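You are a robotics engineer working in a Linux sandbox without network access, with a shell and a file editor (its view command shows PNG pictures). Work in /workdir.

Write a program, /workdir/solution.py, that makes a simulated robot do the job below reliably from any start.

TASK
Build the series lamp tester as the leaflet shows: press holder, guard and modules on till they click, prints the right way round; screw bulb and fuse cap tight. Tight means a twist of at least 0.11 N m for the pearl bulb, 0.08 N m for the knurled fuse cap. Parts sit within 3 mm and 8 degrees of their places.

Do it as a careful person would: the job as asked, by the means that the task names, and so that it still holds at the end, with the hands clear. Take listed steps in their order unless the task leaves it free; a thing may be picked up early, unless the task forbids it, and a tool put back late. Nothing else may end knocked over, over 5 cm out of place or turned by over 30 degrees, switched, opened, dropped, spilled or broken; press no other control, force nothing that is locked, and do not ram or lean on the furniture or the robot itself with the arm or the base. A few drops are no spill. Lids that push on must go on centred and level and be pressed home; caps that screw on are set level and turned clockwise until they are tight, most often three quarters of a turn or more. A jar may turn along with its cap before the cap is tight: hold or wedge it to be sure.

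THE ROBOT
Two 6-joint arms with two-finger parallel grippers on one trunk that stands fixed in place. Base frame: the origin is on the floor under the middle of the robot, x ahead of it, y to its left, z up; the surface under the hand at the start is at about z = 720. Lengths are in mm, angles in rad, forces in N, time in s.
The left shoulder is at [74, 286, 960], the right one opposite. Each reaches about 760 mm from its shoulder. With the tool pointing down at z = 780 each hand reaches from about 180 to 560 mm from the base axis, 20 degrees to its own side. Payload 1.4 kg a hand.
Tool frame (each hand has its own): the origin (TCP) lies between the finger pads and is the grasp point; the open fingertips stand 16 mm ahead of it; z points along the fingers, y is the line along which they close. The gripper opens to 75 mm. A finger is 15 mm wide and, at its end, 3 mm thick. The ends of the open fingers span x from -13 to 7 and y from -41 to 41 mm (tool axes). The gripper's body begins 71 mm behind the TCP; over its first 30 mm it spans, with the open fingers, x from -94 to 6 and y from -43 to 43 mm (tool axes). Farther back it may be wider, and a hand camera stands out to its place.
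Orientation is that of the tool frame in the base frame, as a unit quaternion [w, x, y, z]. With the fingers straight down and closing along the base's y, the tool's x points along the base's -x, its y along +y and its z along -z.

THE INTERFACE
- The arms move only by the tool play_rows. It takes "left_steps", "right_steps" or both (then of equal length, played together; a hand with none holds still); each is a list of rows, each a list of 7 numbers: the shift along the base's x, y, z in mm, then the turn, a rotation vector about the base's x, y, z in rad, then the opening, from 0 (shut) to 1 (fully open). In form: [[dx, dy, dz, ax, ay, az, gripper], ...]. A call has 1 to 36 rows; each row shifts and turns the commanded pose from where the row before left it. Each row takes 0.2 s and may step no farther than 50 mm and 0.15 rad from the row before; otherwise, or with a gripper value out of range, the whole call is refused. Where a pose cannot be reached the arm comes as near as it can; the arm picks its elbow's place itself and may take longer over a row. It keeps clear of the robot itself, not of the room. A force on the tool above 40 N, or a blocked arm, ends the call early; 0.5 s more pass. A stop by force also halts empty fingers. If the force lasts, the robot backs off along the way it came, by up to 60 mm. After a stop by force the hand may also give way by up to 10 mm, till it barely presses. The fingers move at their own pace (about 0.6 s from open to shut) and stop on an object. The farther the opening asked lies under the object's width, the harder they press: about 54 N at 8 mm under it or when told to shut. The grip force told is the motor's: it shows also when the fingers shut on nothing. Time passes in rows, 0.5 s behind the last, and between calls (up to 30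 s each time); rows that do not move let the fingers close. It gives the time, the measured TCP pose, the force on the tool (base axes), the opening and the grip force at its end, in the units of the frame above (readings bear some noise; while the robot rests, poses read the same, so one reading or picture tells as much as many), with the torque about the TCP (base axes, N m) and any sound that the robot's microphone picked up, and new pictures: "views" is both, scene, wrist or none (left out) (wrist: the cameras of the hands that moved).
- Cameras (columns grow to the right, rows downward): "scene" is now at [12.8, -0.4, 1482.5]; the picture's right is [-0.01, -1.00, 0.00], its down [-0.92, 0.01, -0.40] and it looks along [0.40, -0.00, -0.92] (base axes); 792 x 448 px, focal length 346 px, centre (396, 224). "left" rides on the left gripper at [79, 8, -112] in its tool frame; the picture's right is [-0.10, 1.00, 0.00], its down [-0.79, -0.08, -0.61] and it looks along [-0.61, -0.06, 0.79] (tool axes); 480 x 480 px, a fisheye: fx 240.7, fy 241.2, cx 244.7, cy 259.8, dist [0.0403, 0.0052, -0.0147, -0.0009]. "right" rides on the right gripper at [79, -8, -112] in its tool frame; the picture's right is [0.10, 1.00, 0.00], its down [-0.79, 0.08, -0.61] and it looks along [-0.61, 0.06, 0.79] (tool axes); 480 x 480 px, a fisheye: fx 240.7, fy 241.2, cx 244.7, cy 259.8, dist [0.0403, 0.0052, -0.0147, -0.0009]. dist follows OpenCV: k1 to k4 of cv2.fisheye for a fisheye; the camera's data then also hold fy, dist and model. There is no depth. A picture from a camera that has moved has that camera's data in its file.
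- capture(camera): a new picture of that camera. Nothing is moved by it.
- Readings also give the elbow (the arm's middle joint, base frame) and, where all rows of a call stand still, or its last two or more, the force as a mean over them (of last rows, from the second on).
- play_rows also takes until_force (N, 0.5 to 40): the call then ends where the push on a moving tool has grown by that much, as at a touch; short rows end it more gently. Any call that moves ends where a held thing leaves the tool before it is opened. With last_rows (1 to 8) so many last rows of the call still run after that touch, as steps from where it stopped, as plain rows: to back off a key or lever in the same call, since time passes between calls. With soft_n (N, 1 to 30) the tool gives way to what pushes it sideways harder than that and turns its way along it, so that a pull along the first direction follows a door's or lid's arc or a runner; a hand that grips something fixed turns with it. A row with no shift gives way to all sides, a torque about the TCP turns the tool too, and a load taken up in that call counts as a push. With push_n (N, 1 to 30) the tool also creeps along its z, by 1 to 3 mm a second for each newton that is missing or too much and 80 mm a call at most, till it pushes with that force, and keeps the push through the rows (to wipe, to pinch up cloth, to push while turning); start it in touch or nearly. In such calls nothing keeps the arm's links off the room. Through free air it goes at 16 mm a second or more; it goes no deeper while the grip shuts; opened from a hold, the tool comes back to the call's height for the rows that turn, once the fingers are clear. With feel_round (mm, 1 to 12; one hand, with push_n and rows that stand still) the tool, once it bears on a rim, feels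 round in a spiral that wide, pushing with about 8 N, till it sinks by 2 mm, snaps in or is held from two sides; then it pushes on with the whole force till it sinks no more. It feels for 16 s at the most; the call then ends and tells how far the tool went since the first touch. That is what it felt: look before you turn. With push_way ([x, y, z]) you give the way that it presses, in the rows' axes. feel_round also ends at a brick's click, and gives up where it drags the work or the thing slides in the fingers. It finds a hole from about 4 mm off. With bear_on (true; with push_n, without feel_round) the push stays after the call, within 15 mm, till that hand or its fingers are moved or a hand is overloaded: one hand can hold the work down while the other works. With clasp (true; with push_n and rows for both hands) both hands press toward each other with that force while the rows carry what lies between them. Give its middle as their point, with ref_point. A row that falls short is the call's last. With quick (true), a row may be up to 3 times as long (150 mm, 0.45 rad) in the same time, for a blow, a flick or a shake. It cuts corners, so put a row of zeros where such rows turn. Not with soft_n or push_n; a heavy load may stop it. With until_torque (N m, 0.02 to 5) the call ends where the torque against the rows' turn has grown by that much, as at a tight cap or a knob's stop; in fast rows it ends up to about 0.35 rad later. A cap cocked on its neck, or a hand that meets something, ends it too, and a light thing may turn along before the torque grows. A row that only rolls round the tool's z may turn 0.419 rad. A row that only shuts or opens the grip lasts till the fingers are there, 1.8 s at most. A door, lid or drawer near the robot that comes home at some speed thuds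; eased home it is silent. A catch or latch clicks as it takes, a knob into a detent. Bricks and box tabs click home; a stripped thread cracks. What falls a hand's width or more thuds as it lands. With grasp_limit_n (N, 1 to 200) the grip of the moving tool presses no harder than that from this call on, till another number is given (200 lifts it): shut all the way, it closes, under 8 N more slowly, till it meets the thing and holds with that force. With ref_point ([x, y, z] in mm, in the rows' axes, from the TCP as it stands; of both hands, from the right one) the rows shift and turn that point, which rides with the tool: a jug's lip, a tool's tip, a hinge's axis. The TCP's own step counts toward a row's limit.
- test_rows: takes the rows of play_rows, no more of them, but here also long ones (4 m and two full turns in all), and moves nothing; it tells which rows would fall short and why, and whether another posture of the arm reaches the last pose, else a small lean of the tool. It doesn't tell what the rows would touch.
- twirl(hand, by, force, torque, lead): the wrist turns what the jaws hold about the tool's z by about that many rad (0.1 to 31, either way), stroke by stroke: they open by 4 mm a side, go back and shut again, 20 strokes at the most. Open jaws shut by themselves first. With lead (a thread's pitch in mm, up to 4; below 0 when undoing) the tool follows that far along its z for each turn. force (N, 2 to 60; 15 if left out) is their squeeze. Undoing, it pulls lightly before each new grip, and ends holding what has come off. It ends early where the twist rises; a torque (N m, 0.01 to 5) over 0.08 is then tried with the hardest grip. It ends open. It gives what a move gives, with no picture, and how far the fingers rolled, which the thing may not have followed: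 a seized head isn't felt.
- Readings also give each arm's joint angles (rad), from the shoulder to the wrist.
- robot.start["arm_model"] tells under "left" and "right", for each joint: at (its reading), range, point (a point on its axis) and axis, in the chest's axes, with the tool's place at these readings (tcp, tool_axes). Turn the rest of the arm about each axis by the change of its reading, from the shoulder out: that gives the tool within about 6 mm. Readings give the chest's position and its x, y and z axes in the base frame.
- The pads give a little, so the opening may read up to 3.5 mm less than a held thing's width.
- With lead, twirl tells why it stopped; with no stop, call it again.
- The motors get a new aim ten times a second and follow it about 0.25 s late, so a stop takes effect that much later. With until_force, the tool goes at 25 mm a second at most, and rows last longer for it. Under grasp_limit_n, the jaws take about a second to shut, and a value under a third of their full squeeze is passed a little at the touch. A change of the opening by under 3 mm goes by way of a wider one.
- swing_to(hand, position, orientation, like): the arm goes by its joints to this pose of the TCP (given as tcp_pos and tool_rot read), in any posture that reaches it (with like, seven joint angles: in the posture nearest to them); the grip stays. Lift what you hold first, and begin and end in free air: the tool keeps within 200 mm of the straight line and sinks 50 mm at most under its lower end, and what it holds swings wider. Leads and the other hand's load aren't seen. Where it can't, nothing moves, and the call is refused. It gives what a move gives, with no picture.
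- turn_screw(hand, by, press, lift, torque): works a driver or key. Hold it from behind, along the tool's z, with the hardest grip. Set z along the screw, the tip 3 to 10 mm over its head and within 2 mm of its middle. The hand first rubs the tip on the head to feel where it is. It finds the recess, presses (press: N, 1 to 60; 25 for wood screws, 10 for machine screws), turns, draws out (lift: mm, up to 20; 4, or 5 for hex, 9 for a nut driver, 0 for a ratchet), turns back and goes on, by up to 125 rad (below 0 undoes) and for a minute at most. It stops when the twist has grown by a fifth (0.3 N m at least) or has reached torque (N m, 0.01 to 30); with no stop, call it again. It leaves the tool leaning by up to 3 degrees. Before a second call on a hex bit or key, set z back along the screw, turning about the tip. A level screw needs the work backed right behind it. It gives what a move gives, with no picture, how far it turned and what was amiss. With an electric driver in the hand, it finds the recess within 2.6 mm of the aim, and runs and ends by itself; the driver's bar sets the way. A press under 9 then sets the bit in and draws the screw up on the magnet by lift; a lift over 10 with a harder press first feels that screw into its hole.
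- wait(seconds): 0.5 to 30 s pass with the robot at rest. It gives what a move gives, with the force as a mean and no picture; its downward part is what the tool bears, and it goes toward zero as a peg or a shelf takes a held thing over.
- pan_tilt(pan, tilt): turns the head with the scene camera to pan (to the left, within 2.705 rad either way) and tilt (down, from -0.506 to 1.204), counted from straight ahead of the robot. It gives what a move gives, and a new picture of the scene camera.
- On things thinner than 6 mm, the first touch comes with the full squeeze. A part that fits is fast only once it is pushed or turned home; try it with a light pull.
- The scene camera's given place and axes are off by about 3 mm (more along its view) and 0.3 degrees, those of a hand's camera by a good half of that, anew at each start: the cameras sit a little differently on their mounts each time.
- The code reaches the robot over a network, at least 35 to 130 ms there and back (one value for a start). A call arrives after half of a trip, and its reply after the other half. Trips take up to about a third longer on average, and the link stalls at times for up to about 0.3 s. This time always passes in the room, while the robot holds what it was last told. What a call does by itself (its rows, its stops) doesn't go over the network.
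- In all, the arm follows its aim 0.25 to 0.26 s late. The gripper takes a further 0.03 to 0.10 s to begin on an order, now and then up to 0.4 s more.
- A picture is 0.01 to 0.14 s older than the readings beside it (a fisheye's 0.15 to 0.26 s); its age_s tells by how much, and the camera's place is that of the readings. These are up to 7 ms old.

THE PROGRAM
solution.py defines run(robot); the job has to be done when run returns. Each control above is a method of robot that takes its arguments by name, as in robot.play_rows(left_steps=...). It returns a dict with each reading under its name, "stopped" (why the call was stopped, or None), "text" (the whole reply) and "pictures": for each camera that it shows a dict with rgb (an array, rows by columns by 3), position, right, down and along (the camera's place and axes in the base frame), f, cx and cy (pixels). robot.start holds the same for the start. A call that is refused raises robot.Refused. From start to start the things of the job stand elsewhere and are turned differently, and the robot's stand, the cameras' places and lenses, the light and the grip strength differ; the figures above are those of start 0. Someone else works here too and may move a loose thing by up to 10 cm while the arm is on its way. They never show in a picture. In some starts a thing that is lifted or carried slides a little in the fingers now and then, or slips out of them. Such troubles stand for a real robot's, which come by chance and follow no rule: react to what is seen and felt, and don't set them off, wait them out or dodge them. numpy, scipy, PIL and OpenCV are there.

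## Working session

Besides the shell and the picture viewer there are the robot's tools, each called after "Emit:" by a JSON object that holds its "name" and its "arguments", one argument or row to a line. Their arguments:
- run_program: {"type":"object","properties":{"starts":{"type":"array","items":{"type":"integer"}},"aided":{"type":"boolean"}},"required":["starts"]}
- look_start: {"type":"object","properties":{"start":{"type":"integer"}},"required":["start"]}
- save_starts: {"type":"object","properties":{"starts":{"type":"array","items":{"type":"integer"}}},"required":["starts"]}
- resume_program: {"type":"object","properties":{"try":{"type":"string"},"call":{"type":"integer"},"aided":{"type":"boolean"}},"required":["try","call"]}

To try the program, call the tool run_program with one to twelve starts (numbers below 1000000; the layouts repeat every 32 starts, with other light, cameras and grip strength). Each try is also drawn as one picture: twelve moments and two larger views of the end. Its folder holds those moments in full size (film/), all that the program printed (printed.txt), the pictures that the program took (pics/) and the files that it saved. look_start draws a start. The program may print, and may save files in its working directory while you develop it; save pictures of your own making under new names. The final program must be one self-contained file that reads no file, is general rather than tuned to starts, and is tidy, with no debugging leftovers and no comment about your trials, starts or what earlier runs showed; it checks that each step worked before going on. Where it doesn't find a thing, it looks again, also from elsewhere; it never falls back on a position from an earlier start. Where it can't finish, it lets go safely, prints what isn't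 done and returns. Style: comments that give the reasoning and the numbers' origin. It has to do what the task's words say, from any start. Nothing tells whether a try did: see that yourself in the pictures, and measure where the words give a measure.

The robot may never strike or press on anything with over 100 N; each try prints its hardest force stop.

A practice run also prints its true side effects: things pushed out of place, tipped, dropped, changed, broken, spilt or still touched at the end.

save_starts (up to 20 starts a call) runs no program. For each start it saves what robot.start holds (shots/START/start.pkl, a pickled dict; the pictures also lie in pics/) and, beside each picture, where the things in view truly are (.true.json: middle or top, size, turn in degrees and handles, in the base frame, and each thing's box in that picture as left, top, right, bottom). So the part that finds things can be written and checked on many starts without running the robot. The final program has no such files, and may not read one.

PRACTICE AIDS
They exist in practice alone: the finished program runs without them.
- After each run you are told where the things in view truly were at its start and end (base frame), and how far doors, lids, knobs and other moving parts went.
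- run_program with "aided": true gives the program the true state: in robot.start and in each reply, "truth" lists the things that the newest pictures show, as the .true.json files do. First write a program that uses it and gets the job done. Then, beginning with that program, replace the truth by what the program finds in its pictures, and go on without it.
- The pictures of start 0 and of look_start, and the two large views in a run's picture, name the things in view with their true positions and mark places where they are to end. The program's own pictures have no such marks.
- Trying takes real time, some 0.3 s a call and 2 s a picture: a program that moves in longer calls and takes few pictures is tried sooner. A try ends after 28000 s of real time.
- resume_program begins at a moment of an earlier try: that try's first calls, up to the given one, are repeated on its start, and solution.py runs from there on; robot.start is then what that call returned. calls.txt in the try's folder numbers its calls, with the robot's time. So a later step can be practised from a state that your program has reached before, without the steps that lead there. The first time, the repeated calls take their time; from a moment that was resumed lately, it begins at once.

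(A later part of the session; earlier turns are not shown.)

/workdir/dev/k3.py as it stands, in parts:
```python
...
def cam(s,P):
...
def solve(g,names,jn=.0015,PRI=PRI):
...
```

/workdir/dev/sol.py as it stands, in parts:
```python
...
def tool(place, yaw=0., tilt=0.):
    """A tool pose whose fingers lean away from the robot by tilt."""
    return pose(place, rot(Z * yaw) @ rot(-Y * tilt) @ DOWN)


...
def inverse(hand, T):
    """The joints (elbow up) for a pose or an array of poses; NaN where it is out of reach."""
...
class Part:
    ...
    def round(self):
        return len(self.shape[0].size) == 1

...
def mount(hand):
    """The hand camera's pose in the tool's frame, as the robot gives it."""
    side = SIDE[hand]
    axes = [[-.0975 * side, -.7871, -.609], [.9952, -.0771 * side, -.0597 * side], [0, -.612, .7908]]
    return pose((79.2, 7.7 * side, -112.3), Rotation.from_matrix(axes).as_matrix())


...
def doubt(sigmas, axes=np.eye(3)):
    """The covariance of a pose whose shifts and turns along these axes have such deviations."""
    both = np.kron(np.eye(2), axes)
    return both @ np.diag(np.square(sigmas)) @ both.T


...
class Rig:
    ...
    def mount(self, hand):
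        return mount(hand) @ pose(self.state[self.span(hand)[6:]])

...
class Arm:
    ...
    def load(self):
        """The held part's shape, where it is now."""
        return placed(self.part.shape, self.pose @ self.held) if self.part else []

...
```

```bash
cd /workdir && cat dev/k3.py dev/c10.py dev/c9.py; ls -la dev/*.pkl; cat mont.py; python3 - <<'E'
import pickle
S=pickle.load(open('/workdir/dev/cams.pkl','rb'))
from collections import Counter
print(len(S),Counter((s['run'],s['hand']) for s in S))
E
```

```text
from k2 import *
from multiprocessing import Pool
def cam(s,P):
    q=s['q']+P['off']; z=np.zeros(6); h=s['hand']
    q=q+P.get('gain',z)*(s['q']-[0,.5,0,-.5,0,0])+P.get('back',z)*s['dirs']+P.get('comp',z)*s['tau']+P.get('sgn',z)*np.tanh(s['tau']/.01)
    if 'sin' in P: q=q+P['sin'][:6]*np.sin(2*s['q'])+P['sin'][6:]*np.cos(2*s['q'])
    place,axes=shoulder(h)+P.get('shift',z)[:3],rot(P.get('tilt',z)[:3])
    L=LINKS+P.get('links',np.zeros(18)).reshape(6,3); A=P.get('axes',np.zeros(18)).reshape(6,3)
    for axis,link,angle,a in zip(JOINT_AXES,L,q,A):
        axes=axes@rot(axis*angle)
        if 'axes' in P: axes=axes@rot(a)
        place=place+axes@link
    t=P.get('tool',z)
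    return pose(place,axes@DOWN)@pose(t[:3],rot(t[3:]))@mount(h)@pose(P['mount'][:3],rot(P['mount'][3:]))
PRI=dict(off=[.05]*6,mount=[1.6,1.6,2.2]+[.003]*3,gain=[.02]*6,back=[.004]*6,comp=[.1]*6,sgn=[.008]*6,shift=[8,8,8],tilt=[.015,.015,1e-4],links=[2]*18,axes=[.008]*18,tool=[1e-3]*3+[.04]*3,sin=[.01]*12)
for s in S: s['tau']=torques(s,'hand')
def solve(g,names,jn=.0015,PRI=PRI):
    D=[s for s in S if (s['run'],s['hand'])==g]; sig=np.concatenate([PRI[n] for n in names]); cuts=np.cumsum([len(PRI[n]) for n in names])[:-1]
    un=lambda x:dict(zip(names,np.split(x,cuts))); x=np.zeros(len(sig))
    for it in range(3):
        H=np.diag(sig**-2.); b=-x/sig**2; R=[]; ev=0
        for s in D:
            miss=lambda y:gap(cam(s,un(y))@s['seen'],s['C']); r=miss(x)
            if it<2: s['J']=np.array([(miss(x+1e-5*e)-r)/1e-5 for e in np.eye(len(x))]).T
            J=s['J']; cov=s['cov']+J[:,:6]@J[:,:6].T*jn**2+doubt([.2,.2,.2,.0005,.0005,.0005]); w=np.linalg.inv(cov); m=r@w@r; w=w/(1+m/20)
            H+=J.T@w@J; b-=J.T@w@r; R.append(r); ev+=20*np.log(1+m/20)
        x=x+np.linalg.solve(H,b)
    return un(x),np.array(R),ev+np.sum((x/sig)**2)+np.linalg.slogdet(H*np.outer(sig,sig))[1]
def trial(names):
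    out=[solve(g,['off','mount']+names) for g in G if sum((s['run'],s['hand'])==g for s in S)>20]
    R=np.vstack([o[1] for o in out]); M=np.array([o[0]['mount'][:3] for o in out])
    print(names,'evidence',round(sum(o[2] for o in out)),'rms',R[:,:3].std(0),np.degrees(R[:,3:].std(0)),'mount',M.mean(0),M.std(0),flush=True)
    for n in names: V=np.array([o[0][n] for o in out]); k=1000 if max(PRI[n])<1 else 1; print('     ',n,'mean',(k*V.mean(0)).round(1),'sd',(k*V.std(0)).round(1))
if __name__=='__main__': Pool(2).map(trial,[a.split('+') if a else [] for a in sys.argv[1:]],1)
"cache benches after the big parts were found"
from u import *
from multiprocessing import Pool
cv2.setNumThreads(1)
def one(run):
    rig,views,tr=survey(run); b=Bench(); b.rig=rig; views=views[:8]
    b.find_landmarks(views)
    D=b.rig.landmark('case')@inv(tpose('case',tr['case']))
    return b.rig,b.table_shade,b.found,{n:D@tpose(n,t) for n,t in tr.items() if n in PN}
def get(run):
    rig,shade,found,P=pickle.load(open('benches.pkl','rb'))[run]
    _,views,tr=survey(run); b=Bench(); b.rig,b.table_shade,b.found=rig,shade,found; views=views[:8]
    for v in views: v.camera=rig.camera(v.hand,v.joints)
    b.loose={PN[n]:T for n,T in P.items()}
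    return b,views,P
if __name__=='__main__': pickle.dump(dict(zip(SURVEYS,Pool(2).map(one,SURVEYS,1))),open('benches.pkl','wb'))
"finder on the survey sets"
from u import *
from multiprocessing import Pool
cv2.setNumThreads(1)
def one(run):
    t0=time.process_time(); rig,views,tr=survey(run); b=Bench(); b.rig=rig
    b.find_landmarks(views[:8]); t1=time.process_time()
    D=tpose('case',tr['case'])@inv(b.rig.landmark('case')); out=[]
    for p in sorted(PARTS, key=lambda part: -np.ptp(hull(part.shape), axis=0).prod()):
        sure,T=b.search(views[:8],p)
        if sure>SURE/2: b.loose[p]=T
        e=np.linalg.norm((D@T)[:2,3]-tr[p.name]['centre'][:2]) if T is not None and p.name in tr else -1
        out.append(f'{p.name[-6:]} {sure:.2f}'+(f' BAD{e:.0f}' if not 0<=e<14 else ''))
    print(run[4:],len(b.found),round(t1-t0),round(time.process_time()-t1),*out,sep=' | ',flush=True)
if __name__=='__main__': Pool(2).map(one,sys.argv[1:] or SURVEYS,1)
-rw-r--r-- 1 agent agent    202091 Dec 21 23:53 dev/benches.pkl
-rw-r--r-- 1 agent agent      6839 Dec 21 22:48 dev/bun_bulb.pkl
-rw-r--r-- 1 agent agent      5416 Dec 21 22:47 dev/bun_fuse cap.pkl
-rw-r--r-- 1 agent agent     13774 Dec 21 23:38 dev/bun_fuse.pkl
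-rw-r--r-- 1 agent agent      2607 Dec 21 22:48 dev/bun_guard.pkl
-rw-r--r-- 1 agent agent      5609 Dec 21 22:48 dev/bun_lamp holder.pkl
-rw-r--r-- 1 agent agent      7609 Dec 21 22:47 dev/bun_outlet.pkl
-rw-r--r-- 1 agent agent      9471 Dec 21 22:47 dev/bun_switch.pkl
-rw-r--r-- 1 agent agent      7610 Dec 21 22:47 dev/bun_voltmeter.pkl
-rw-r--r-- 1 agent agent    224377 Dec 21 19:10 dev/cal1.pkl
-rw-r--r-- 1 agent agent    685263 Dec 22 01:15 dev/cams.pkl
-rw-r--r-- 1 agent agent 173828019 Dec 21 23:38 dev/ds.pkl
-rw-r--r-- 1 agent agent  65495993 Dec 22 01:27 dev/fing.pkl
-rw-r--r-- 1 agent agent      4589 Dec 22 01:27 dev/mounts.pkl
-rw-r--r-- 1 agent agent    115541 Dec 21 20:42 dev/rigs.pkl
-rw-r--r-- 1 agent agent  41850734 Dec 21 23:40 dev/seats.pkl
import sys, cv2, numpy as np
def mont(files, out, cols=3, scale=1.0, rot=True, crop=None):
    ims=[]
    for f in files:
        im=cv2.imread(f) if isinstance(f,str) else f
        if crop: im=im[crop[1]:crop[3],crop[0]:crop[2]]
        if rot: im=im[::-1,::-1]
        im=cv2.resize(im,None,fx=scale,fy=scale,interpolation=cv2.INTER_CUBIC if scale>1 else cv2.INTER_AREA)
        im=np.ascontiguousarray(im)
        if isinstance(f,str): cv2.putText(im,f.split('/')[-1][:-4],(3,14),0,0.5,(0,255,255),1)
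        ims.append(im)
    H=max(i.shape[0] for i in ims); W=max(i.shape[1] for i in ims)
    ims=[cv2.copyMakeBorder(i,0,H-i.shape[0],0,W-i.shape[1],0) for i in ims]
    while len(ims)%cols: ims.append(np.zeros_like(ims[0]))
    cv2.imwrite(out,np.vstack([np.hstack(ims[i:i+cols]) for i in range(0,len(ims),cols)]))
if __name__=='__main__':
    mont(sys.argv[4:],sys.argv[1],int(sys.argv[2]),float(sys.argv[3]))
725 Counter({('018_start45', 'right'): 66, ('018_start59', 'right'): 66, ('018_start43', 'right'): 65, ('018_start46', 'right'): 51, ('016_start4', 'right'): 48, ('018_start41', 'right'): 47, ('018_start51', 'left'): 47, ('018_start34', 'right'): 46, ('018_start34', 'left'): 42, ('018_start32', 'right'): 39, ('018_start46', 'left'): 27, ('018_start43', 'left'): 24, ('016_start2', 'right'): 23, ('016_start3', 'left'): 22, ('018_start51', 'right'): 21, ('016_start1', 'right'): 21, ('018_start59', 'left'): 15, ('018_start45', 'left'): 14, ('018_start32', 'left'): 13, ('018_start41', 'left'): 10, ('016_start2', 'left'): 7, ('016_start3', 'right'): 5, ('016_start4', 'left'): 4, ('016_start1', 'left'): 2})
```

```bash
cd /workdir/dev && export OPENBLAS_NUM_THREADS=1 && cat k2.py | head -30; cat > k6.py <<'E'
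"per-arm spread with the mount known from the fingers"
from k3 import *
MO=pickle.load(open('mounts.pkl','rb'))
MEAN=dict(off=[0,.013,0,0,0,0],shift=[0,0,-5.8],tilt=[0,-.017,0],tool=[-.6,.7,-4.6,0,0,0],mount=[0]*6)
def one(g,PRI,jn=.0012):
    names=list(MEAN); D=[s for s in S if (s['run'],s['hand'])==g]; sig=np.concatenate([PRI[n] for n in names]); cuts=np.cumsum([len(PRI[n]) for n in names])[:-1]
    m0=np.concatenate([MEAN[n] for n in names]).astype(float); m0[-6:-3]=MO[g][:3]
    un=lambda x:dict(zip(names,np.split(x+m0,cuts))); x=np.zeros(len(sig))
    for it in range(3):
        H=np.diag(sig**-2.); b=-x/sig**2; R=[]; ev=0
        for s in D:
            miss=lambda y:gap(cam(s,un(y))@s['seen'],s['C']); r=miss(x)
            if it<2: s['J']=np.array([(miss(x+1e-5*e)-r)/1e-5 for e in np.eye(len(x))]).T
            J=s['J']; cov=s['cov']+J[:,:6]@J[:,:6].T*jn**2+doubt([.2,.2,.2,.0005,.0005,.0005]); w=np.linalg.inv(cov); m=r@w@r; w=w/(1+m/20)
            H+=J.T@w@J; b-=J.T@w@r; R.append(r); ev+=20*np.log(1+m/20)
        x=x+np.linalg.solve(H,b)
    return un(x),np.array(R),ev+np.sum((x/sig)**2)+np.linalg.slogdet(H*np.outer(sig,sig))[1],dict(zip(names,np.split(np.sqrt(np.diag(np.linalg.inv(H))),cuts)))
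def trial(a):
    PRI=dict(off=[.045]*6,shift=[8,3,2],tilt=[.004,.007,1e-4],tool=[a,a,a,1e-5,1e-5,1e-5],mount=[.1,.1,.2,.003,.003,.003])
    GG=[g for g in G if g in MO and sum((s['run'],s['hand'])==g for s in S)>12]
    out=[one(g,PRI) for g in GG]; R=np.vstack([o[1] for o in out])
    t=f"tool sd {a} evidence {sum(o[2] for o in out):.0f} rms {R[:,:3].std(0)} {np.degrees(R[:,3:].std(0))}\n"
    if a==2:
        for g,o in zip(GG,out): t+=f"{g[0][4:]:8s}{g[1][0]} off {(o[0]['off']*1000).round()} sh {o[0]['shift'].round(1)} tilt {(o[0]['tilt'][:2]*1000).round()} tool {o[0]['tool'][:3].round(1)} ±{o[3]['tool'][:3].round(1)} mrot {(o[0]['mount'][3:]*1000).round(1)}\n"
    print(t,flush=True)
if __name__=='__main__': Pool(2).map(trial,[.3,1,2,4],1)
E
timeout 500 python3 k6.py
```

```text
from u import *
S=pickle.load(open('cams.pkl','rb'))
# thin out: drop pictures at nearly the same joints
keep=[]
for s in S:
    if not any(t['run']==s['run'] and t['hand']==s['hand'] and abs(t['q']-s['q']).max()<.03 for t in keep[-6:]): keep.append(s)
S=keep; G=sorted({(s['run'],s['hand']) for s in S}); G=[g for g in G if sum((s['run'],s['hand'])==g for s in S)>6]; S=[s for s in S if (s['run'],s['hand']) in G]
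def torques(s,which):
    T,p,a=chain(s['hand'],s['q']); x={'elbow':p[2],'wrist':p[3],'hand':carry(T,[-44,0,-100]),'tip':carry(T,[0,0,0]),'p4':p[4]}[which]
    n={'elbow':2,'wrist':3,'p4':4}.get(which,6)
    return np.array([a[i]@np.cross(x-p[i],-Z)/1000*(i<n) for i in range(6)])
def run(feats,label,show=False,jn=.002):
    "feats: list of (name, fn(s)->6-vector of joint changes)"
    n=12*len(G)+len(feats); x=np.zeros(n); F=[np.array([f(s) for _,f in feats]).reshape(-1,6).T for s in S]
    prior=np.r_[np.tile([.05]*6+[1.6,1.6,2.2]+[.003]*3,len(G)),[.3]*len(feats)]
    for it in range(4):
        H=np.diag(prior**-2.); g=-x/prior**2; R=[]; W=[]
        for s,f in zip(S,F):
            i=12*G.index((s['run'],s['hand'])); idx=np.r_[i:i+12,12*len(G):n]
            def miss(y): return gap(forward(s['hand'],s['q']+y[:6]+f@x[12*len(G):])@mount(s['hand'])@pose(y[6:9],rot(y[9:]))@s['seen'],s['C'])
            y=x[i:i+12]; r=miss(y); J=np.array([(miss(y+1e-5*e)-r)/1e-5 for e in np.eye(12)]).T
            cov=s['cov']+J[:,:6]@J[:,:6].T*jn**2+doubt([.3,.3,.3,.0007,.0007,.0007]); w=np.linalg.inv(cov); m=r@w@r; w=w/(1+m/20)
            J=np.c_[J,J[:,:6]@f]; H[np.ix_(idx,idx)]+=J.T@w@J; g[idx]-=J.T@w@r; R.append(r); W.append(m)
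        x=x+np.linalg.solve(H,g)
    R=np.array(R); M=x[:12*len(G)].reshape(-1,12)
    print(label,'chi',np.median(W).round(1),np.mean(W).round(1),'rms',R[:,:3].std(0),np.degrees(R[:,3:].std(0)),'mount mean',M[:,6:9].mean(0),'sd',M[:,6:9].std(0))
    sd=np.sqrt(np.diag(np.linalg.inv(H)))[12*len(G):]
    if feats: print('    ',' '.join(f'{nm} {1000*v:.1f}±{1000*e:.1f}' for (nm,_),v,e in zip(feats,x[12*len(G):],sd)))
    if show:
        for g_,m in zip(G,M): print(g_,np.degrees(m[:6]).round(1),m[6:9].round(1),np.degrees(m[9:]).round(2))
tool sd 0.3 evidence 4283 rms [0.79 0.86 0.6 ] [0.14 0.18 0.14]

tool sd 1 evidence 4248 rms [0.78 0.84 0.59] [0.14 0.18 0.14]

tool sd 2 evidence 4268 rms [0.78 0.83 0.59] [0.14 0.18 0.14]
start1  r off [ -0.  13.   5. -30. -13. -12.] sh [-7.2  1.1 -5.2] tilt [  1. -20.] tool [-1.3  0.6 -4.3] ±[0.3 0.5 1.4] mrot [ 5.  -0.8 -0.5]
start2  r off [ 11.  14.  -7.  18. -34. -18.] sh [ 3.8  0.1 -4.4] tilt [  4. -14.] tool [-0.5 -0.6 -3. ] ±[0.3 0.5 0.9] mrot [0.4 0.7 1.1]
start3  l off [  4.  22.   5. -18.  -9. -11.] sh [-3.2 -0.7 -2.8] tilt [  0. -23.] tool [-0.9  0.7 -6.8] ±[0.3 0.4 0.8] mrot [0.2 0.5 0.4]
start4  r off [  9.  25.  -3.  39. -27. -16.] sh [ 9.3 -0.9 -3.5] tilt [  3. -19.] tool [ 0.4 -0.6 -4.2] ±[0.3 0.4 0.8] mrot [-4.4  2.8  2.7]
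start32 r off [  5.  15.  -9.  27. -28. -12.] sh [ 2.4  1.1 -4.9] tilt [  6. -13.] tool [-0.9  0.5 -3.1] ±[0.3 0.4 0.7] mrot [ 3.5 -0.1  0. ]
start34 l off [-10.  11.   2. -62.  39.  -0.] sh [-14.7  -2.7  -8.3] tilt [  4. -17.] tool [-1.2  0.4 -8.9] ±[0.3 0.4 1. ] mrot [-3.9 -0.3 -0.1]
start34 r off [  8.  15.   2.  10. -30. -13.] sh [ 2.8  1.  -6.2] tilt [  4. -19.] tool [-1.1  0.5 -4.7] ±[0.2 0.4 0.6] mrot [ 0.3 -1.7 -1.2]
start41 r off [  6.  14.  -8.  26. -41. -12.] sh [ 6.   2.3 -5. ] tilt [-1. -9.] tool [ 0.5  1.7 -5.6] ±[0.4 0.6 0.6] mrot [-4.2 -2.2 -2. ]
start43 l off [ 5. 12.  6. 15.  1.  1.] sh [ 5.8 -1.4 -7.1] tilt [  1. -17.] tool [ 1.1 -0.3 -5.7] ±[0.6 0.7 0.8] mrot [-5.3 -0.2  0.2]
start43 r off [ -2.   8.   3. -15.  -3. -20.] sh [-2.3 -0.2 -5.9] tilt [ -1. -14.] tool [-0.3  0.3 -4.5] ±[0.4 0.4 0.5] mrot [-6.1 -1.  -0.6]
start45 l off [  7.  27. -10.  30. -21.  -8.] sh [ 4.7  0.6 -6.3] tilt [  1. -22.] tool [-1.  2. -5.] ±[0.9 1.  1.3] mrot [ 1.7 -0.7 -1. ]
start45 r off [ -3.  21.  -4.  26.  -1. -78.] sh [ 4.7 -2.9 -4. ] tilt [ -0. -16.] tool [-0.6  0.3 -3.5] ±[0.2 0.4 0.6] mrot [-0.1  0.7  1.1]
start46 l off [ 3.  9. 29. 14. -7. 16.] sh [ 9.4  2.4 -8.1] tilt [  2. -31.] tool [ 0.4 -1.6 -5.4] ±[0.6 1.1 0.9] mrot [-7.2 -2.2 -1. ]
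start46 r off [  1.  22. -14.  30.  -2. -24.] sh [ 3.3 -1.8 -6. ] tilt [  2. -19.] tool [-0.1 -0.  -3.8] ±[0.2 0.4 0.6] mrot [-3.8  0.5  0.8]
start51 l off [   4.    2.   18.  -40.   -0. -101.] sh [-5.8 -5.4 -4.1] tilt [  2. -13.] tool [-0.6  0.5 -5. ] ±[0.2 0.4 0.9] mrot [-2.5  0.8  1.2]
start51 r off [-8. 33. -2. 86. 12. 67.] sh [20.8  0.1 -6.9] tilt [  2. -22.] tool [-0.7  0.1 -6. ] ±[0.3 0.4 1.2] mrot [-1.5  0.5  0.2]
start59 l off [ -1.  16. -24. -46.  -9. -45.] sh [-15.8   3.   -7. ] tilt [ -1. -10.] tool [-2.5 -1.  -6. ] ±[1.5 1.4 1.7] mrot [-0.6 -1.5 -0.3]
start59 r off [ -3.  17.  -4.  22.   9. -57.] sh [ 3.4 -3.6 -6.5] tilt [  1. -22.] tool [-0.3  0.2 -1.8] ±[0.2 0.4 0.4] mrot [-4.   0.3  0.7]

tool sd 4 evidence 4318 rms [0.77 0.83 0.59] [0.14 0.18 0.14]
```

```bash
cd /workdir/runs && grep -n -i -A14 "close fuse cap" 018_start59/dbg.txt | cut -c1-200 | head -50; echo ------; grep -h -A1 "went" 018_start{32,34,51}/dbg.txt | grep -v "^--" | cut -c1-120 | head -70
```

```text
96:166 t400 close fuse cap 0.41 reach 40 | err [-0.3  0.6 -0.5] yaw 159 tilt 0/0
97-171 t407 at fuse cap 0.77/75 moved [-0.4  0.3  0.3] [0. 0. 0.] arm off [-0.8  0.5 -1.4] [0.2 0.3 0.2] | err [-0.7  0.8 -0.2] yaw 159 tilt 0/0
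98-172 t408 width  right 20.6 tilt 36 
99-173 t410 to  True [ 547. -198.  774.] [0. 0. 1.] 
100-175 t415 in hand  0.69/49 [-0.8  1.   0.3] [-0.1 -0.1 -0. ] 
101-175 t415 offset fuse cap [ 0.1  4.8 39.5] [ 0.3 -0.1  0.7] | true [ 0.  5. 40.] yaw -158 tilt 0
102-181 t430 in hand  0.69/49 [-0.  -0.  -0.1] [-0.  -0.1 -0. ] 
103-181 t430 offset fuse cap [ 0.4 -1.  17.8] [ 0.1 -0.  -0.2] | true [ 1. -1. 18.] yaw -158 tilt 1
104-182 t432 went  [2.4 0.4 7.3] [ 0.  -0.6 -0. ] 
105-182 t432 went  [2.4 0.4 7.3] [ 0.  -0.6 -0. ] 
106-187 t438 check fuse cap 0.35/40 merit 0.36 [-0.1  0.1 -2.7] [ 0. -0. -0.] | true [ 5. -1.  1.] yaw -160 tilt 15
107-the fuse cap is not in its mouth; looking again
108-206 t477 survey guard 0.41 | err [ 0.8 -0.2  0.8] yaw 18 tilt 0/0
109-206 t477 survey lamp holder 0.32 | err [-0.5  0.6  3.2] yaw 19 tilt 1/0
110-206 t477 survey bulb 0.20 | err [ 5.   1.1 -1.6] yaw -151 tilt 0/0
--
112:208 t511 close fuse cap 0.09 reach 40 | err [-170.   423.3  -30.2] yaw 162 tilt 0/15
113:208 t511 close fuse cap 0.09 reach 140 | err [-170.   423.3  -30.2] yaw 162 tilt 0/15
114-the fuse cap is not where it was; looking again
115-226 t549 survey guard 0.40 | err [0.  0.5 1.2] yaw 18 tilt 0/0
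116-226 t549 survey lamp holder 0.40 | err [-2.9  0.7 -0.5] yaw 17 tilt 1/0
117-226 t549 survey bulb 0.20 | err [ 3.4 -1.5 -0.9] yaw -151 tilt 0/0
118-226 t549 survey fuse cap 0.18 | err [-17.2 151.5   5.9] yaw -5 tilt 90/15
119:228 t584 close fuse cap 0.08 reach 40 | err [-65.6 146.7   5.6] yaw 35 tilt 75/15
120:228 t584 close fuse cap 0.13 reach 140 | err [-85.4 103.8   8. ] yaw -120 tilt 91/15
121-the fuse cap is not where it was; looking again
122-248 t631 survey guard 0.40 | err [1.7 1.3 1.8] yaw 18 tilt 1/0
123-248 t631 survey lamp holder 0.33 | err [-3.4  0.3  0.2] yaw 17 tilt 1/0
124-248 t631 survey bulb 0.19 | err [ 5.3  0.5 -1.4] yaw -151 tilt 0/0
125-248 t631 survey fuse cap 0.21 | err [-5.  -1.7  5.6] yaw -161 tilt 90/15
126-a pose is out of reach; looking again
127-267 t695 survey guard 0.46 | err [0.4 1.  0.2] yaw 18 tilt 0/0
128-267 t695 survey lamp holder 0.35 | err [-0.9  1.5  3. ] yaw 19 tilt 1/0
129-267 t695 survey bulb 0.18 | err [ 1.  -0.3 -0.9] yaw -151 tilt 0/0
130-269 t720 check fuse cap 0.50/32 merit 0.29 [-0.1  0.  -1.1] [ 0. -0.  0.] | true [ 5. -1.  1.] yaw -160 tilt 15
131-the fuse cap is not in its mouth; looking again
132-289 t759 survey guard 0.40 | err [0.  1.7 0.6] yaw 18 tilt 0/0
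133-289 t759 survey lamp holder 0.31 | err [-3.3  1.  -0.3] yaw 17 tilt 1/0
134-289 t759 survey bulb 0.17 | err [4.7 0.2 0.2] yaw -151 tilt 0/0
--
136:291 t794 close fuse cap 0.08 reach 40 | err [21.1  0.9  6.9] yaw -117 tilt 90/15
137:291 t794 close fuse cap 0.10 reach 140 | err [-7.4 82.8  2.6] yaw -21 tilt 90/15
138-the fuse cap is not where it was; looking again
139-311 t838 survey guard 0.37 | err [2.3 1.5 1.3] yaw 18 tilt 1/0
140-311 t838 survey lamp holder 0.33 | err [-2.8  3.2  0.1] yaw 17 tilt 0/0
141-311 t838 survey bulb 0.22 | err [ 5.4  0.6 -1.1] yaw -151 tilt 0/0
142-311 t838 survey fuse cap 0.21 | err [-33.  168.1   4.8] yaw 44 tilt 80/15
143:313 t873 close fuse cap 0.13 reach 40 | err [-39.2 147.3   5.9] yaw 105 tilt 90/15
144:313 t873 close fuse cap 0.14 reach 140 | err [-28.   80.1   4.6] yaw 136 tilt 90/15
145-the fuse cap is not where it was; looking again
------
69 t198 went  [ 0.8 -0.6 12.8] [-0.  -0.4  0.1] 
69 t198 went  [ 0.8 -0.6 12.8] [-0.  -0.4  0.1] 
   [71 press_home] None ['heard: snap']
110 t292 went  [ 0.6 -0.1 15.3] [ 0.2 -0.3 -0. ] 
110 t292 went  [ 0.6 -0.1 15.3] [ 0.2 -0.3 -0. ] 
112 t295 push  8 False 793.7 
135 t349 went  [ 2.   1.6 20.7] [ 0.3 -0.6 -0.1] 
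136 t352 went  [ 2.2  1.8 21.5] [ 0.4 -0.7 -0.2] 
137 t353 in hand  0.87/138 [ 0.  -0.1  0.1] [ 0.  -0.2  0. ] 
149 t382 went  [-1.1  0.3 15. ] [ 0.2 -0.3 -0.2] 
149 t382 went  [-1.1  0.3 15. ] [ 0.2 -0.3 -0.2] 
151 t385 push  8 False 794.0 
179 t446 went  [-0.3  0.9 13. ] [ 0.2 -0.4  0. ] 
179 t446 went  [-0.3  0.9 13. ] [ 0.2 -0.4  0. ] 
184 t452 check fuse 0.68/50 merit 0.52 [ 0.1 -0.2  1. ] [0. 0. 0.] | true [0. 0. 0.] yaw -64 tilt 0
212 t522 went  [1.4 0.6 8.1] [ 0.2 -0.5  0.1] 
212 t522 went  [1.4 0.6 8.1] [ 0.2 -0.5  0.1] 
217 t528 check fuse cap 0.68/34 merit 0.64 [ 0.1 -0.1  3.4] [ 0.  0. -0.] | true [0. 0. 5.] yaw 154 tilt 0
285 t751 went  [-0.2 -0.4  8.5] [-0.1  0.1  0. ] 
285 t751 went  [-0.2 -0.4  8.5] [-0.1  0.1  0. ] 
287 t754 push  8 False 805.8 
324 t835 went  [ 0.1 -0.1 14.9] [-0.2 -0.1 -0.1] 
324 t835 went  [ 0.1 -0.1 14.9] [-0.2 -0.1 -0.1] 
329 t841 check bulb 0.81/48 merit 0.69 [-0.1 -0.1  7.5] [ 0. -0. -0.] | true [0. 0. 9.] yaw 12 tilt 0
392 t1043 went  [ 0.2 -0.3 -2.4] [-0.2 -0.4  0. ] 
392 t1043 went  [ 0.2 -0.3 -2.4] [-0.2 -0.4  0. ] 
397 t1049 check guard 0.85/117 merit 0.62 [ 0.1  0.1 -0.3] [-0.1 -0.1  0. ] | true [0. 0. 0.] yaw -122 tilt 0
31 t93 went  [ 0.2 -0.2  9.4] [ 0.1 -0.2 -0. ] 
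31 t93 went  [ 0.2 -0.2  9.4] [ 0.1 -0.2 -0. ] 
   [32 ] None ['heard: snap']
66 t176 went  [ 2.9  3.3 20.9] [ 1.1 -0.7  0.1] 
67 t179 went  [ 3.2  2.8 21. ] [ 1.  -0.9 -0.1] 
68 t180 in hand  0.68/151 [0.2 0.1 0.1] [ 0.4 -0.4 -0.1] 
77 t201 went  [ 0.5  0.1 18.5] [-0.  -0.1 -0.1] 
78 t204 went  [-0.5 -0.  13.3] [ 0.2 -0.2  0. ] 
80 t207 push  8 False 795.2 
104 t271 went  [-0.3  0.  15.2] [ 0.3 -0.2 -0.1] 
104 t271 went  [-0.3  0.  15.2] [ 0.3 -0.2 -0.1] 
106 t274 push  8 False 793.4 
147 t382 went  [ 0.1  0.1 13.7] [ 0.1 -0.5 -0.1] 
147 t382 went  [ 0.1  0.1 13.7] [ 0.1 -0.5 -0.1] 
153 t389 check fuse 0.55/50 merit 0.67 [-0.5 -0.2  0.8] [ 0.  -0.1  0. ] | true [0. 0. 0.] yaw -113 tilt 0
171 t442 went  [0.8 0.3 9.4] [ 0.1 -0.2 -0.1] 
171 t442 went  [0.8 0.3 9.4] [ 0.1 -0.2 -0.1] 
176 t449 check fuse cap 1.00/28 merit 0.68 [ 0.1 -0.1  4.3] [-0.  0.  0.] | true [0. 0. 5.] yaw 137 tilt 0
396 t1131 went  [ 1.2 -0.6 14.5] [ 0.2 -0.4 -0.2] 
397 t1134 went  [ 1.4 -0.2 14.4] [ 0.1 -0.5  0. ] 
398 t1135 in hand  0.81/159 [-0.1 -0.1 -0.1] [-0.   0.3  0. ] 
405 t1151 went  [ 1.  -0.  17.5] [-0.  -0.5 -0.3] 
406 t1154 went  [ 1.   0.2 17.7] [-0.1 -0.8  0. ] 
407 t1155 in hand  0.66/151 [-0.2 -0.1 -0.3] [-0.1  0.1  0. ] 
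414 t1171 went  [ 0.4 -0.9  7.1] [ 0.1 -0.2 -0.1] 
414 t1171 went  [ 0.4 -0.9  7.1] [ 0.1 -0.2 -0.1] 
   [416 press_home] None ['heard: snap']
434 t1210 went  [-0.1 -0.3 16.3] [-0.1 -0.2 -0.2] 
434 t1210 went  [-0.1 -0.3 16.3] [-0.1 -0.2 -0.2] 
439 t1216 check bulb 0.85/46 merit 0.59 [-0.2  0.   9.3] [-0.  -0.1  0. ] | true [0. 0. 9.] yaw -57 tilt 0
501 t1412 went  [-0.2  0.2 -0.8] [-0.  -0.2  0. ] 
501 t1412 went  [-0.2  0.2 -0.8] [-0.  -0.2  0. ] 
505 t1417 check guard 0.93/108 merit 0.54 [ 0.5 -0.1 -0.9] [ 0.   0.1 -0. ] | true [0. 0. 0.] yaw 36 tilt 0
55 t157 went  [ 0.7 -1.  12.5] [-0.3 -0.2 -0.1] 
55 t157 went  [ 0.7 -1.  12.5] [-0.3 -0.2 -0.1] 
   [56 ] None ['heard: snap']
86 t232 went  [-0.9  0.6 13.9] [ 0.2 -0.2  0.1] 
86 t232 went  [-0.9  0.6 13.9] [ 0.2 -0.2  0.1] 
88 t236 push  8 False 794.3 
114 t289 went  [-0.5  0.4 12.3] [ 0.1 -0.3  0. ] 
114 t289 went  [-0.5  0.4 12.3] [ 0.1 -0.3  0. ] 
116 t292 push  8 False 792.4 
152 t373 went  [-0.5 -0.8 11. ] [-0.2  0.3 -0.1] 
```

```bash
cd /workdir/runs && grep -v " survey " 018_start45/dbg.txt | cut -c1-190 | sed -n '1,400p' | grep -n -B6 -A3 "looking again" | head -90
```

```text
125-257 t695 in hand  0.80/193 [-0.  -0.2  0.1] [-0.2 -0.6 -0. ] 
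126-257 t695 offset lamp holder [-0.1 -3.3 21.3] [ 0.  -1.1 -0.1] | true [ 0. -1. 22.] yaw 77 tilt 2
127-262 t708 in hand  0.85/191 [-0.  -0.1  0. ] [0.1 0.1 0. ] 
128-262 t708 offset lamp holder [-2.1 -0.5 18.9] [0.2 0.5 0. ] | true [-1.  2. 18.] yaw 77 tilt 3
129-267 t722 in hand  0.77/193 [-0. -0. -0.] [ 0.1 -0.1  0. ] 
130-267 t722 offset lamp holder [ 1.4  0.8 26.9] [-0.1 -0.5  0.2] | true [ 2.  4. 27.] yaw 77 tilt 2
131:the case is not where it was; looking again
132-288 t768 to  True [520. -28. 752.] [0. 0. 1.] 
133-290 t790 in hand  0.83/146 [ 0.4 -1.2 -6.3] [-2.1 -2.3  0. ] 
134-290 t790 offset lamp holder [-2.   2.5 31.1] [-2.  -2.1 -0.4] | true [-2.  3. 30.] yaw 75 tilt 2
135:a pose is out of reach; looking again
136-   [309 set_down] stopped in row 22 (left hand): the held thing left the tool; the commanded pose is now the measured one ['stopped in row 22 (left hand): the held thing left the tool; the c
137:the lamp holder slipped out of the fingers; looking again
138-329 t915 close lamp holder 0.29 reach 40 | err [-0.1  0.7 -0.7] yaw -15 tilt 0/0
139-332 t926 at lamp holder 0.80/258 moved [-1.1  1.4  1.6] [-0.5  0.3 -0.1] arm off [ 0.4 -1.8 -3. ] [ 0.6 -0.5  0.2] | err [-1.2  2.1  0.8] yaw -16 tilt 0/0
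140-334 t930 width  right 38.2 tilt 18 
```

```bash
cd /workdir/dev && export OPENBLAS_NUM_THREADS=1 && cat > k7.py <<'E'
from k6 import *
PRI=dict(off=[.045]*6,shift=[12,5,3],tilt=[.004,.007,1e-4],tool=[.8,.8,1.3,1e-5,1e-5,1e-5],mount=[.1,.1,.2,.003,.003,.003])
GG=[g for g in G if g in MO and sum((s['run'],s['hand'])==g for s in S)>12]
def f(g): return one(g,PRI)[0]
out=Pool(2).map(f,GG)
for n in out[0]: V=np.array([o[n] for o in out]); k=1000 if n in('off','tilt') else 1; print(n,(k*V.mean(0)).round(1),(k*V.std(0)).round(1))
for x,y,z,t in [(300,300,800,0),(400,300,800,0),(450,300,900,0),(350,200,900,0),(300,300,1000,0),(500,100,800,.4),(400,0,780,.2),(600,350,760,.6),(450,0,930,.3),(350,300,900,0),(350,300,750,0)]:
    E=[]
    for g,P in zip(GG,out):
        h=g[1]; T=tool((x,y*SIDE[h],z),0,t); q=inverse(h,T); P=dict(P,mount=np.zeros(6))
        E.append(gap(cam(dict(q=q,hand=h,dirs=0,tau=0),P)@inv(mount(h)),T))
    E=np.array(E); print((x,y,z,t),E[:,:3].mean(0).round(1),E[:,:3].std(0).round(1),np.degrees(E[:,3:].mean(0)).round(1),np.degrees(E[:,3:].std(0)).round(1))
E
timeout 500 python3 k7.py; ls ../shots | wc -l; ls ../shots | tr '\n' ' '
```

```text
off [  1.9  16.4  -1.6   8.2  -9.1 -18.5] [ 5.5  7.  11.9 34.4 18.9 35.1]
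shift [ 1.6 -0.5 -5.8] [8.3 2.2 2. ]
tilt [  1.6 -17.9   0. ] [1.9 5.3 0. ]
tool [-0.5  0.4 -4.7 -0.  -0.   0. ] [0.5 0.4 1.3 0.  0.  0. ]
mount [ 0.5  0.2  0.4 -0.  -0.   0. ] [0.9 0.8 2.  0.  0.  0. ]
(300, 300, 800, 0) [ 1.1 -0.1  0.4] [2.  1.2 1.3] [-0.4  0.3 -0.9] [1.1 2.1 2. ]
(400, 300, 800, 0) [1.  0.1 0.6] [1.7 1.1 0.9] [-0.4  0.3 -0.9] [1.1 2.1 2. ]
(450, 300, 900, 0) [0.7 0.  0.7] [1.  1.2 0.8] [-0.4  0.3 -0.9] [1.1 2.1 2. ]
(350, 200, 900, 0) [ 1.1 -1.2  0.2] [1.2 2.8 1.2] [-0.7  0.1 -0.9] [1.1 2.1 2. ]
(300, 300, 1000, 0) [ 0.5 -0.4  0.5] [1.1 1.3 1.6] [-0.4  0.3 -0.9] [1.1 2.1 2. ]
(500, 100, 800, 0.4) [-0.2 -1.4 -0.5] [1.1 4.8 3.3] [-0.5 -0.  -1. ] [1.4 2.  1.8]
(400, 0, 780, 0.2) [ 1.7 -2.4 -1.4] [1.8 6.8 1.8] [-0.9 -0.3 -1. ] [1.6 1.8 2. ]
(600, 350, 760, 0.6) [-1.8  0.9 -0.7] [1.6 1.2 5.3] [ 0.4  0.3 -1. ] [1.4 2.1 1.7]
(450, 0, 930, 0.3) [ 0.1 -2.2 -1.3] [2.1 5.6 2.6] [-0.7 -0.3 -1. ] [1.6 1.9 1.9]
(350, 300, 900, 0) [ 0.8 -0.2  0.6] [1.4 1.2 1.2] [-0.4  0.3 -0.9] [1.1 2.1 2. ]
(350, 300, 750, 0) [1.2 0.  0.5] [2.  1.1 1.1] [-0.4  0.3 -0.9] [1.1 2.1 2. ]
32
0 1 10 11 12 13 14 15 16 17 18 19 2 20 21 22 23 24 25 26 27 28 29 3 30 31 4 5 6 7 8 9 
```

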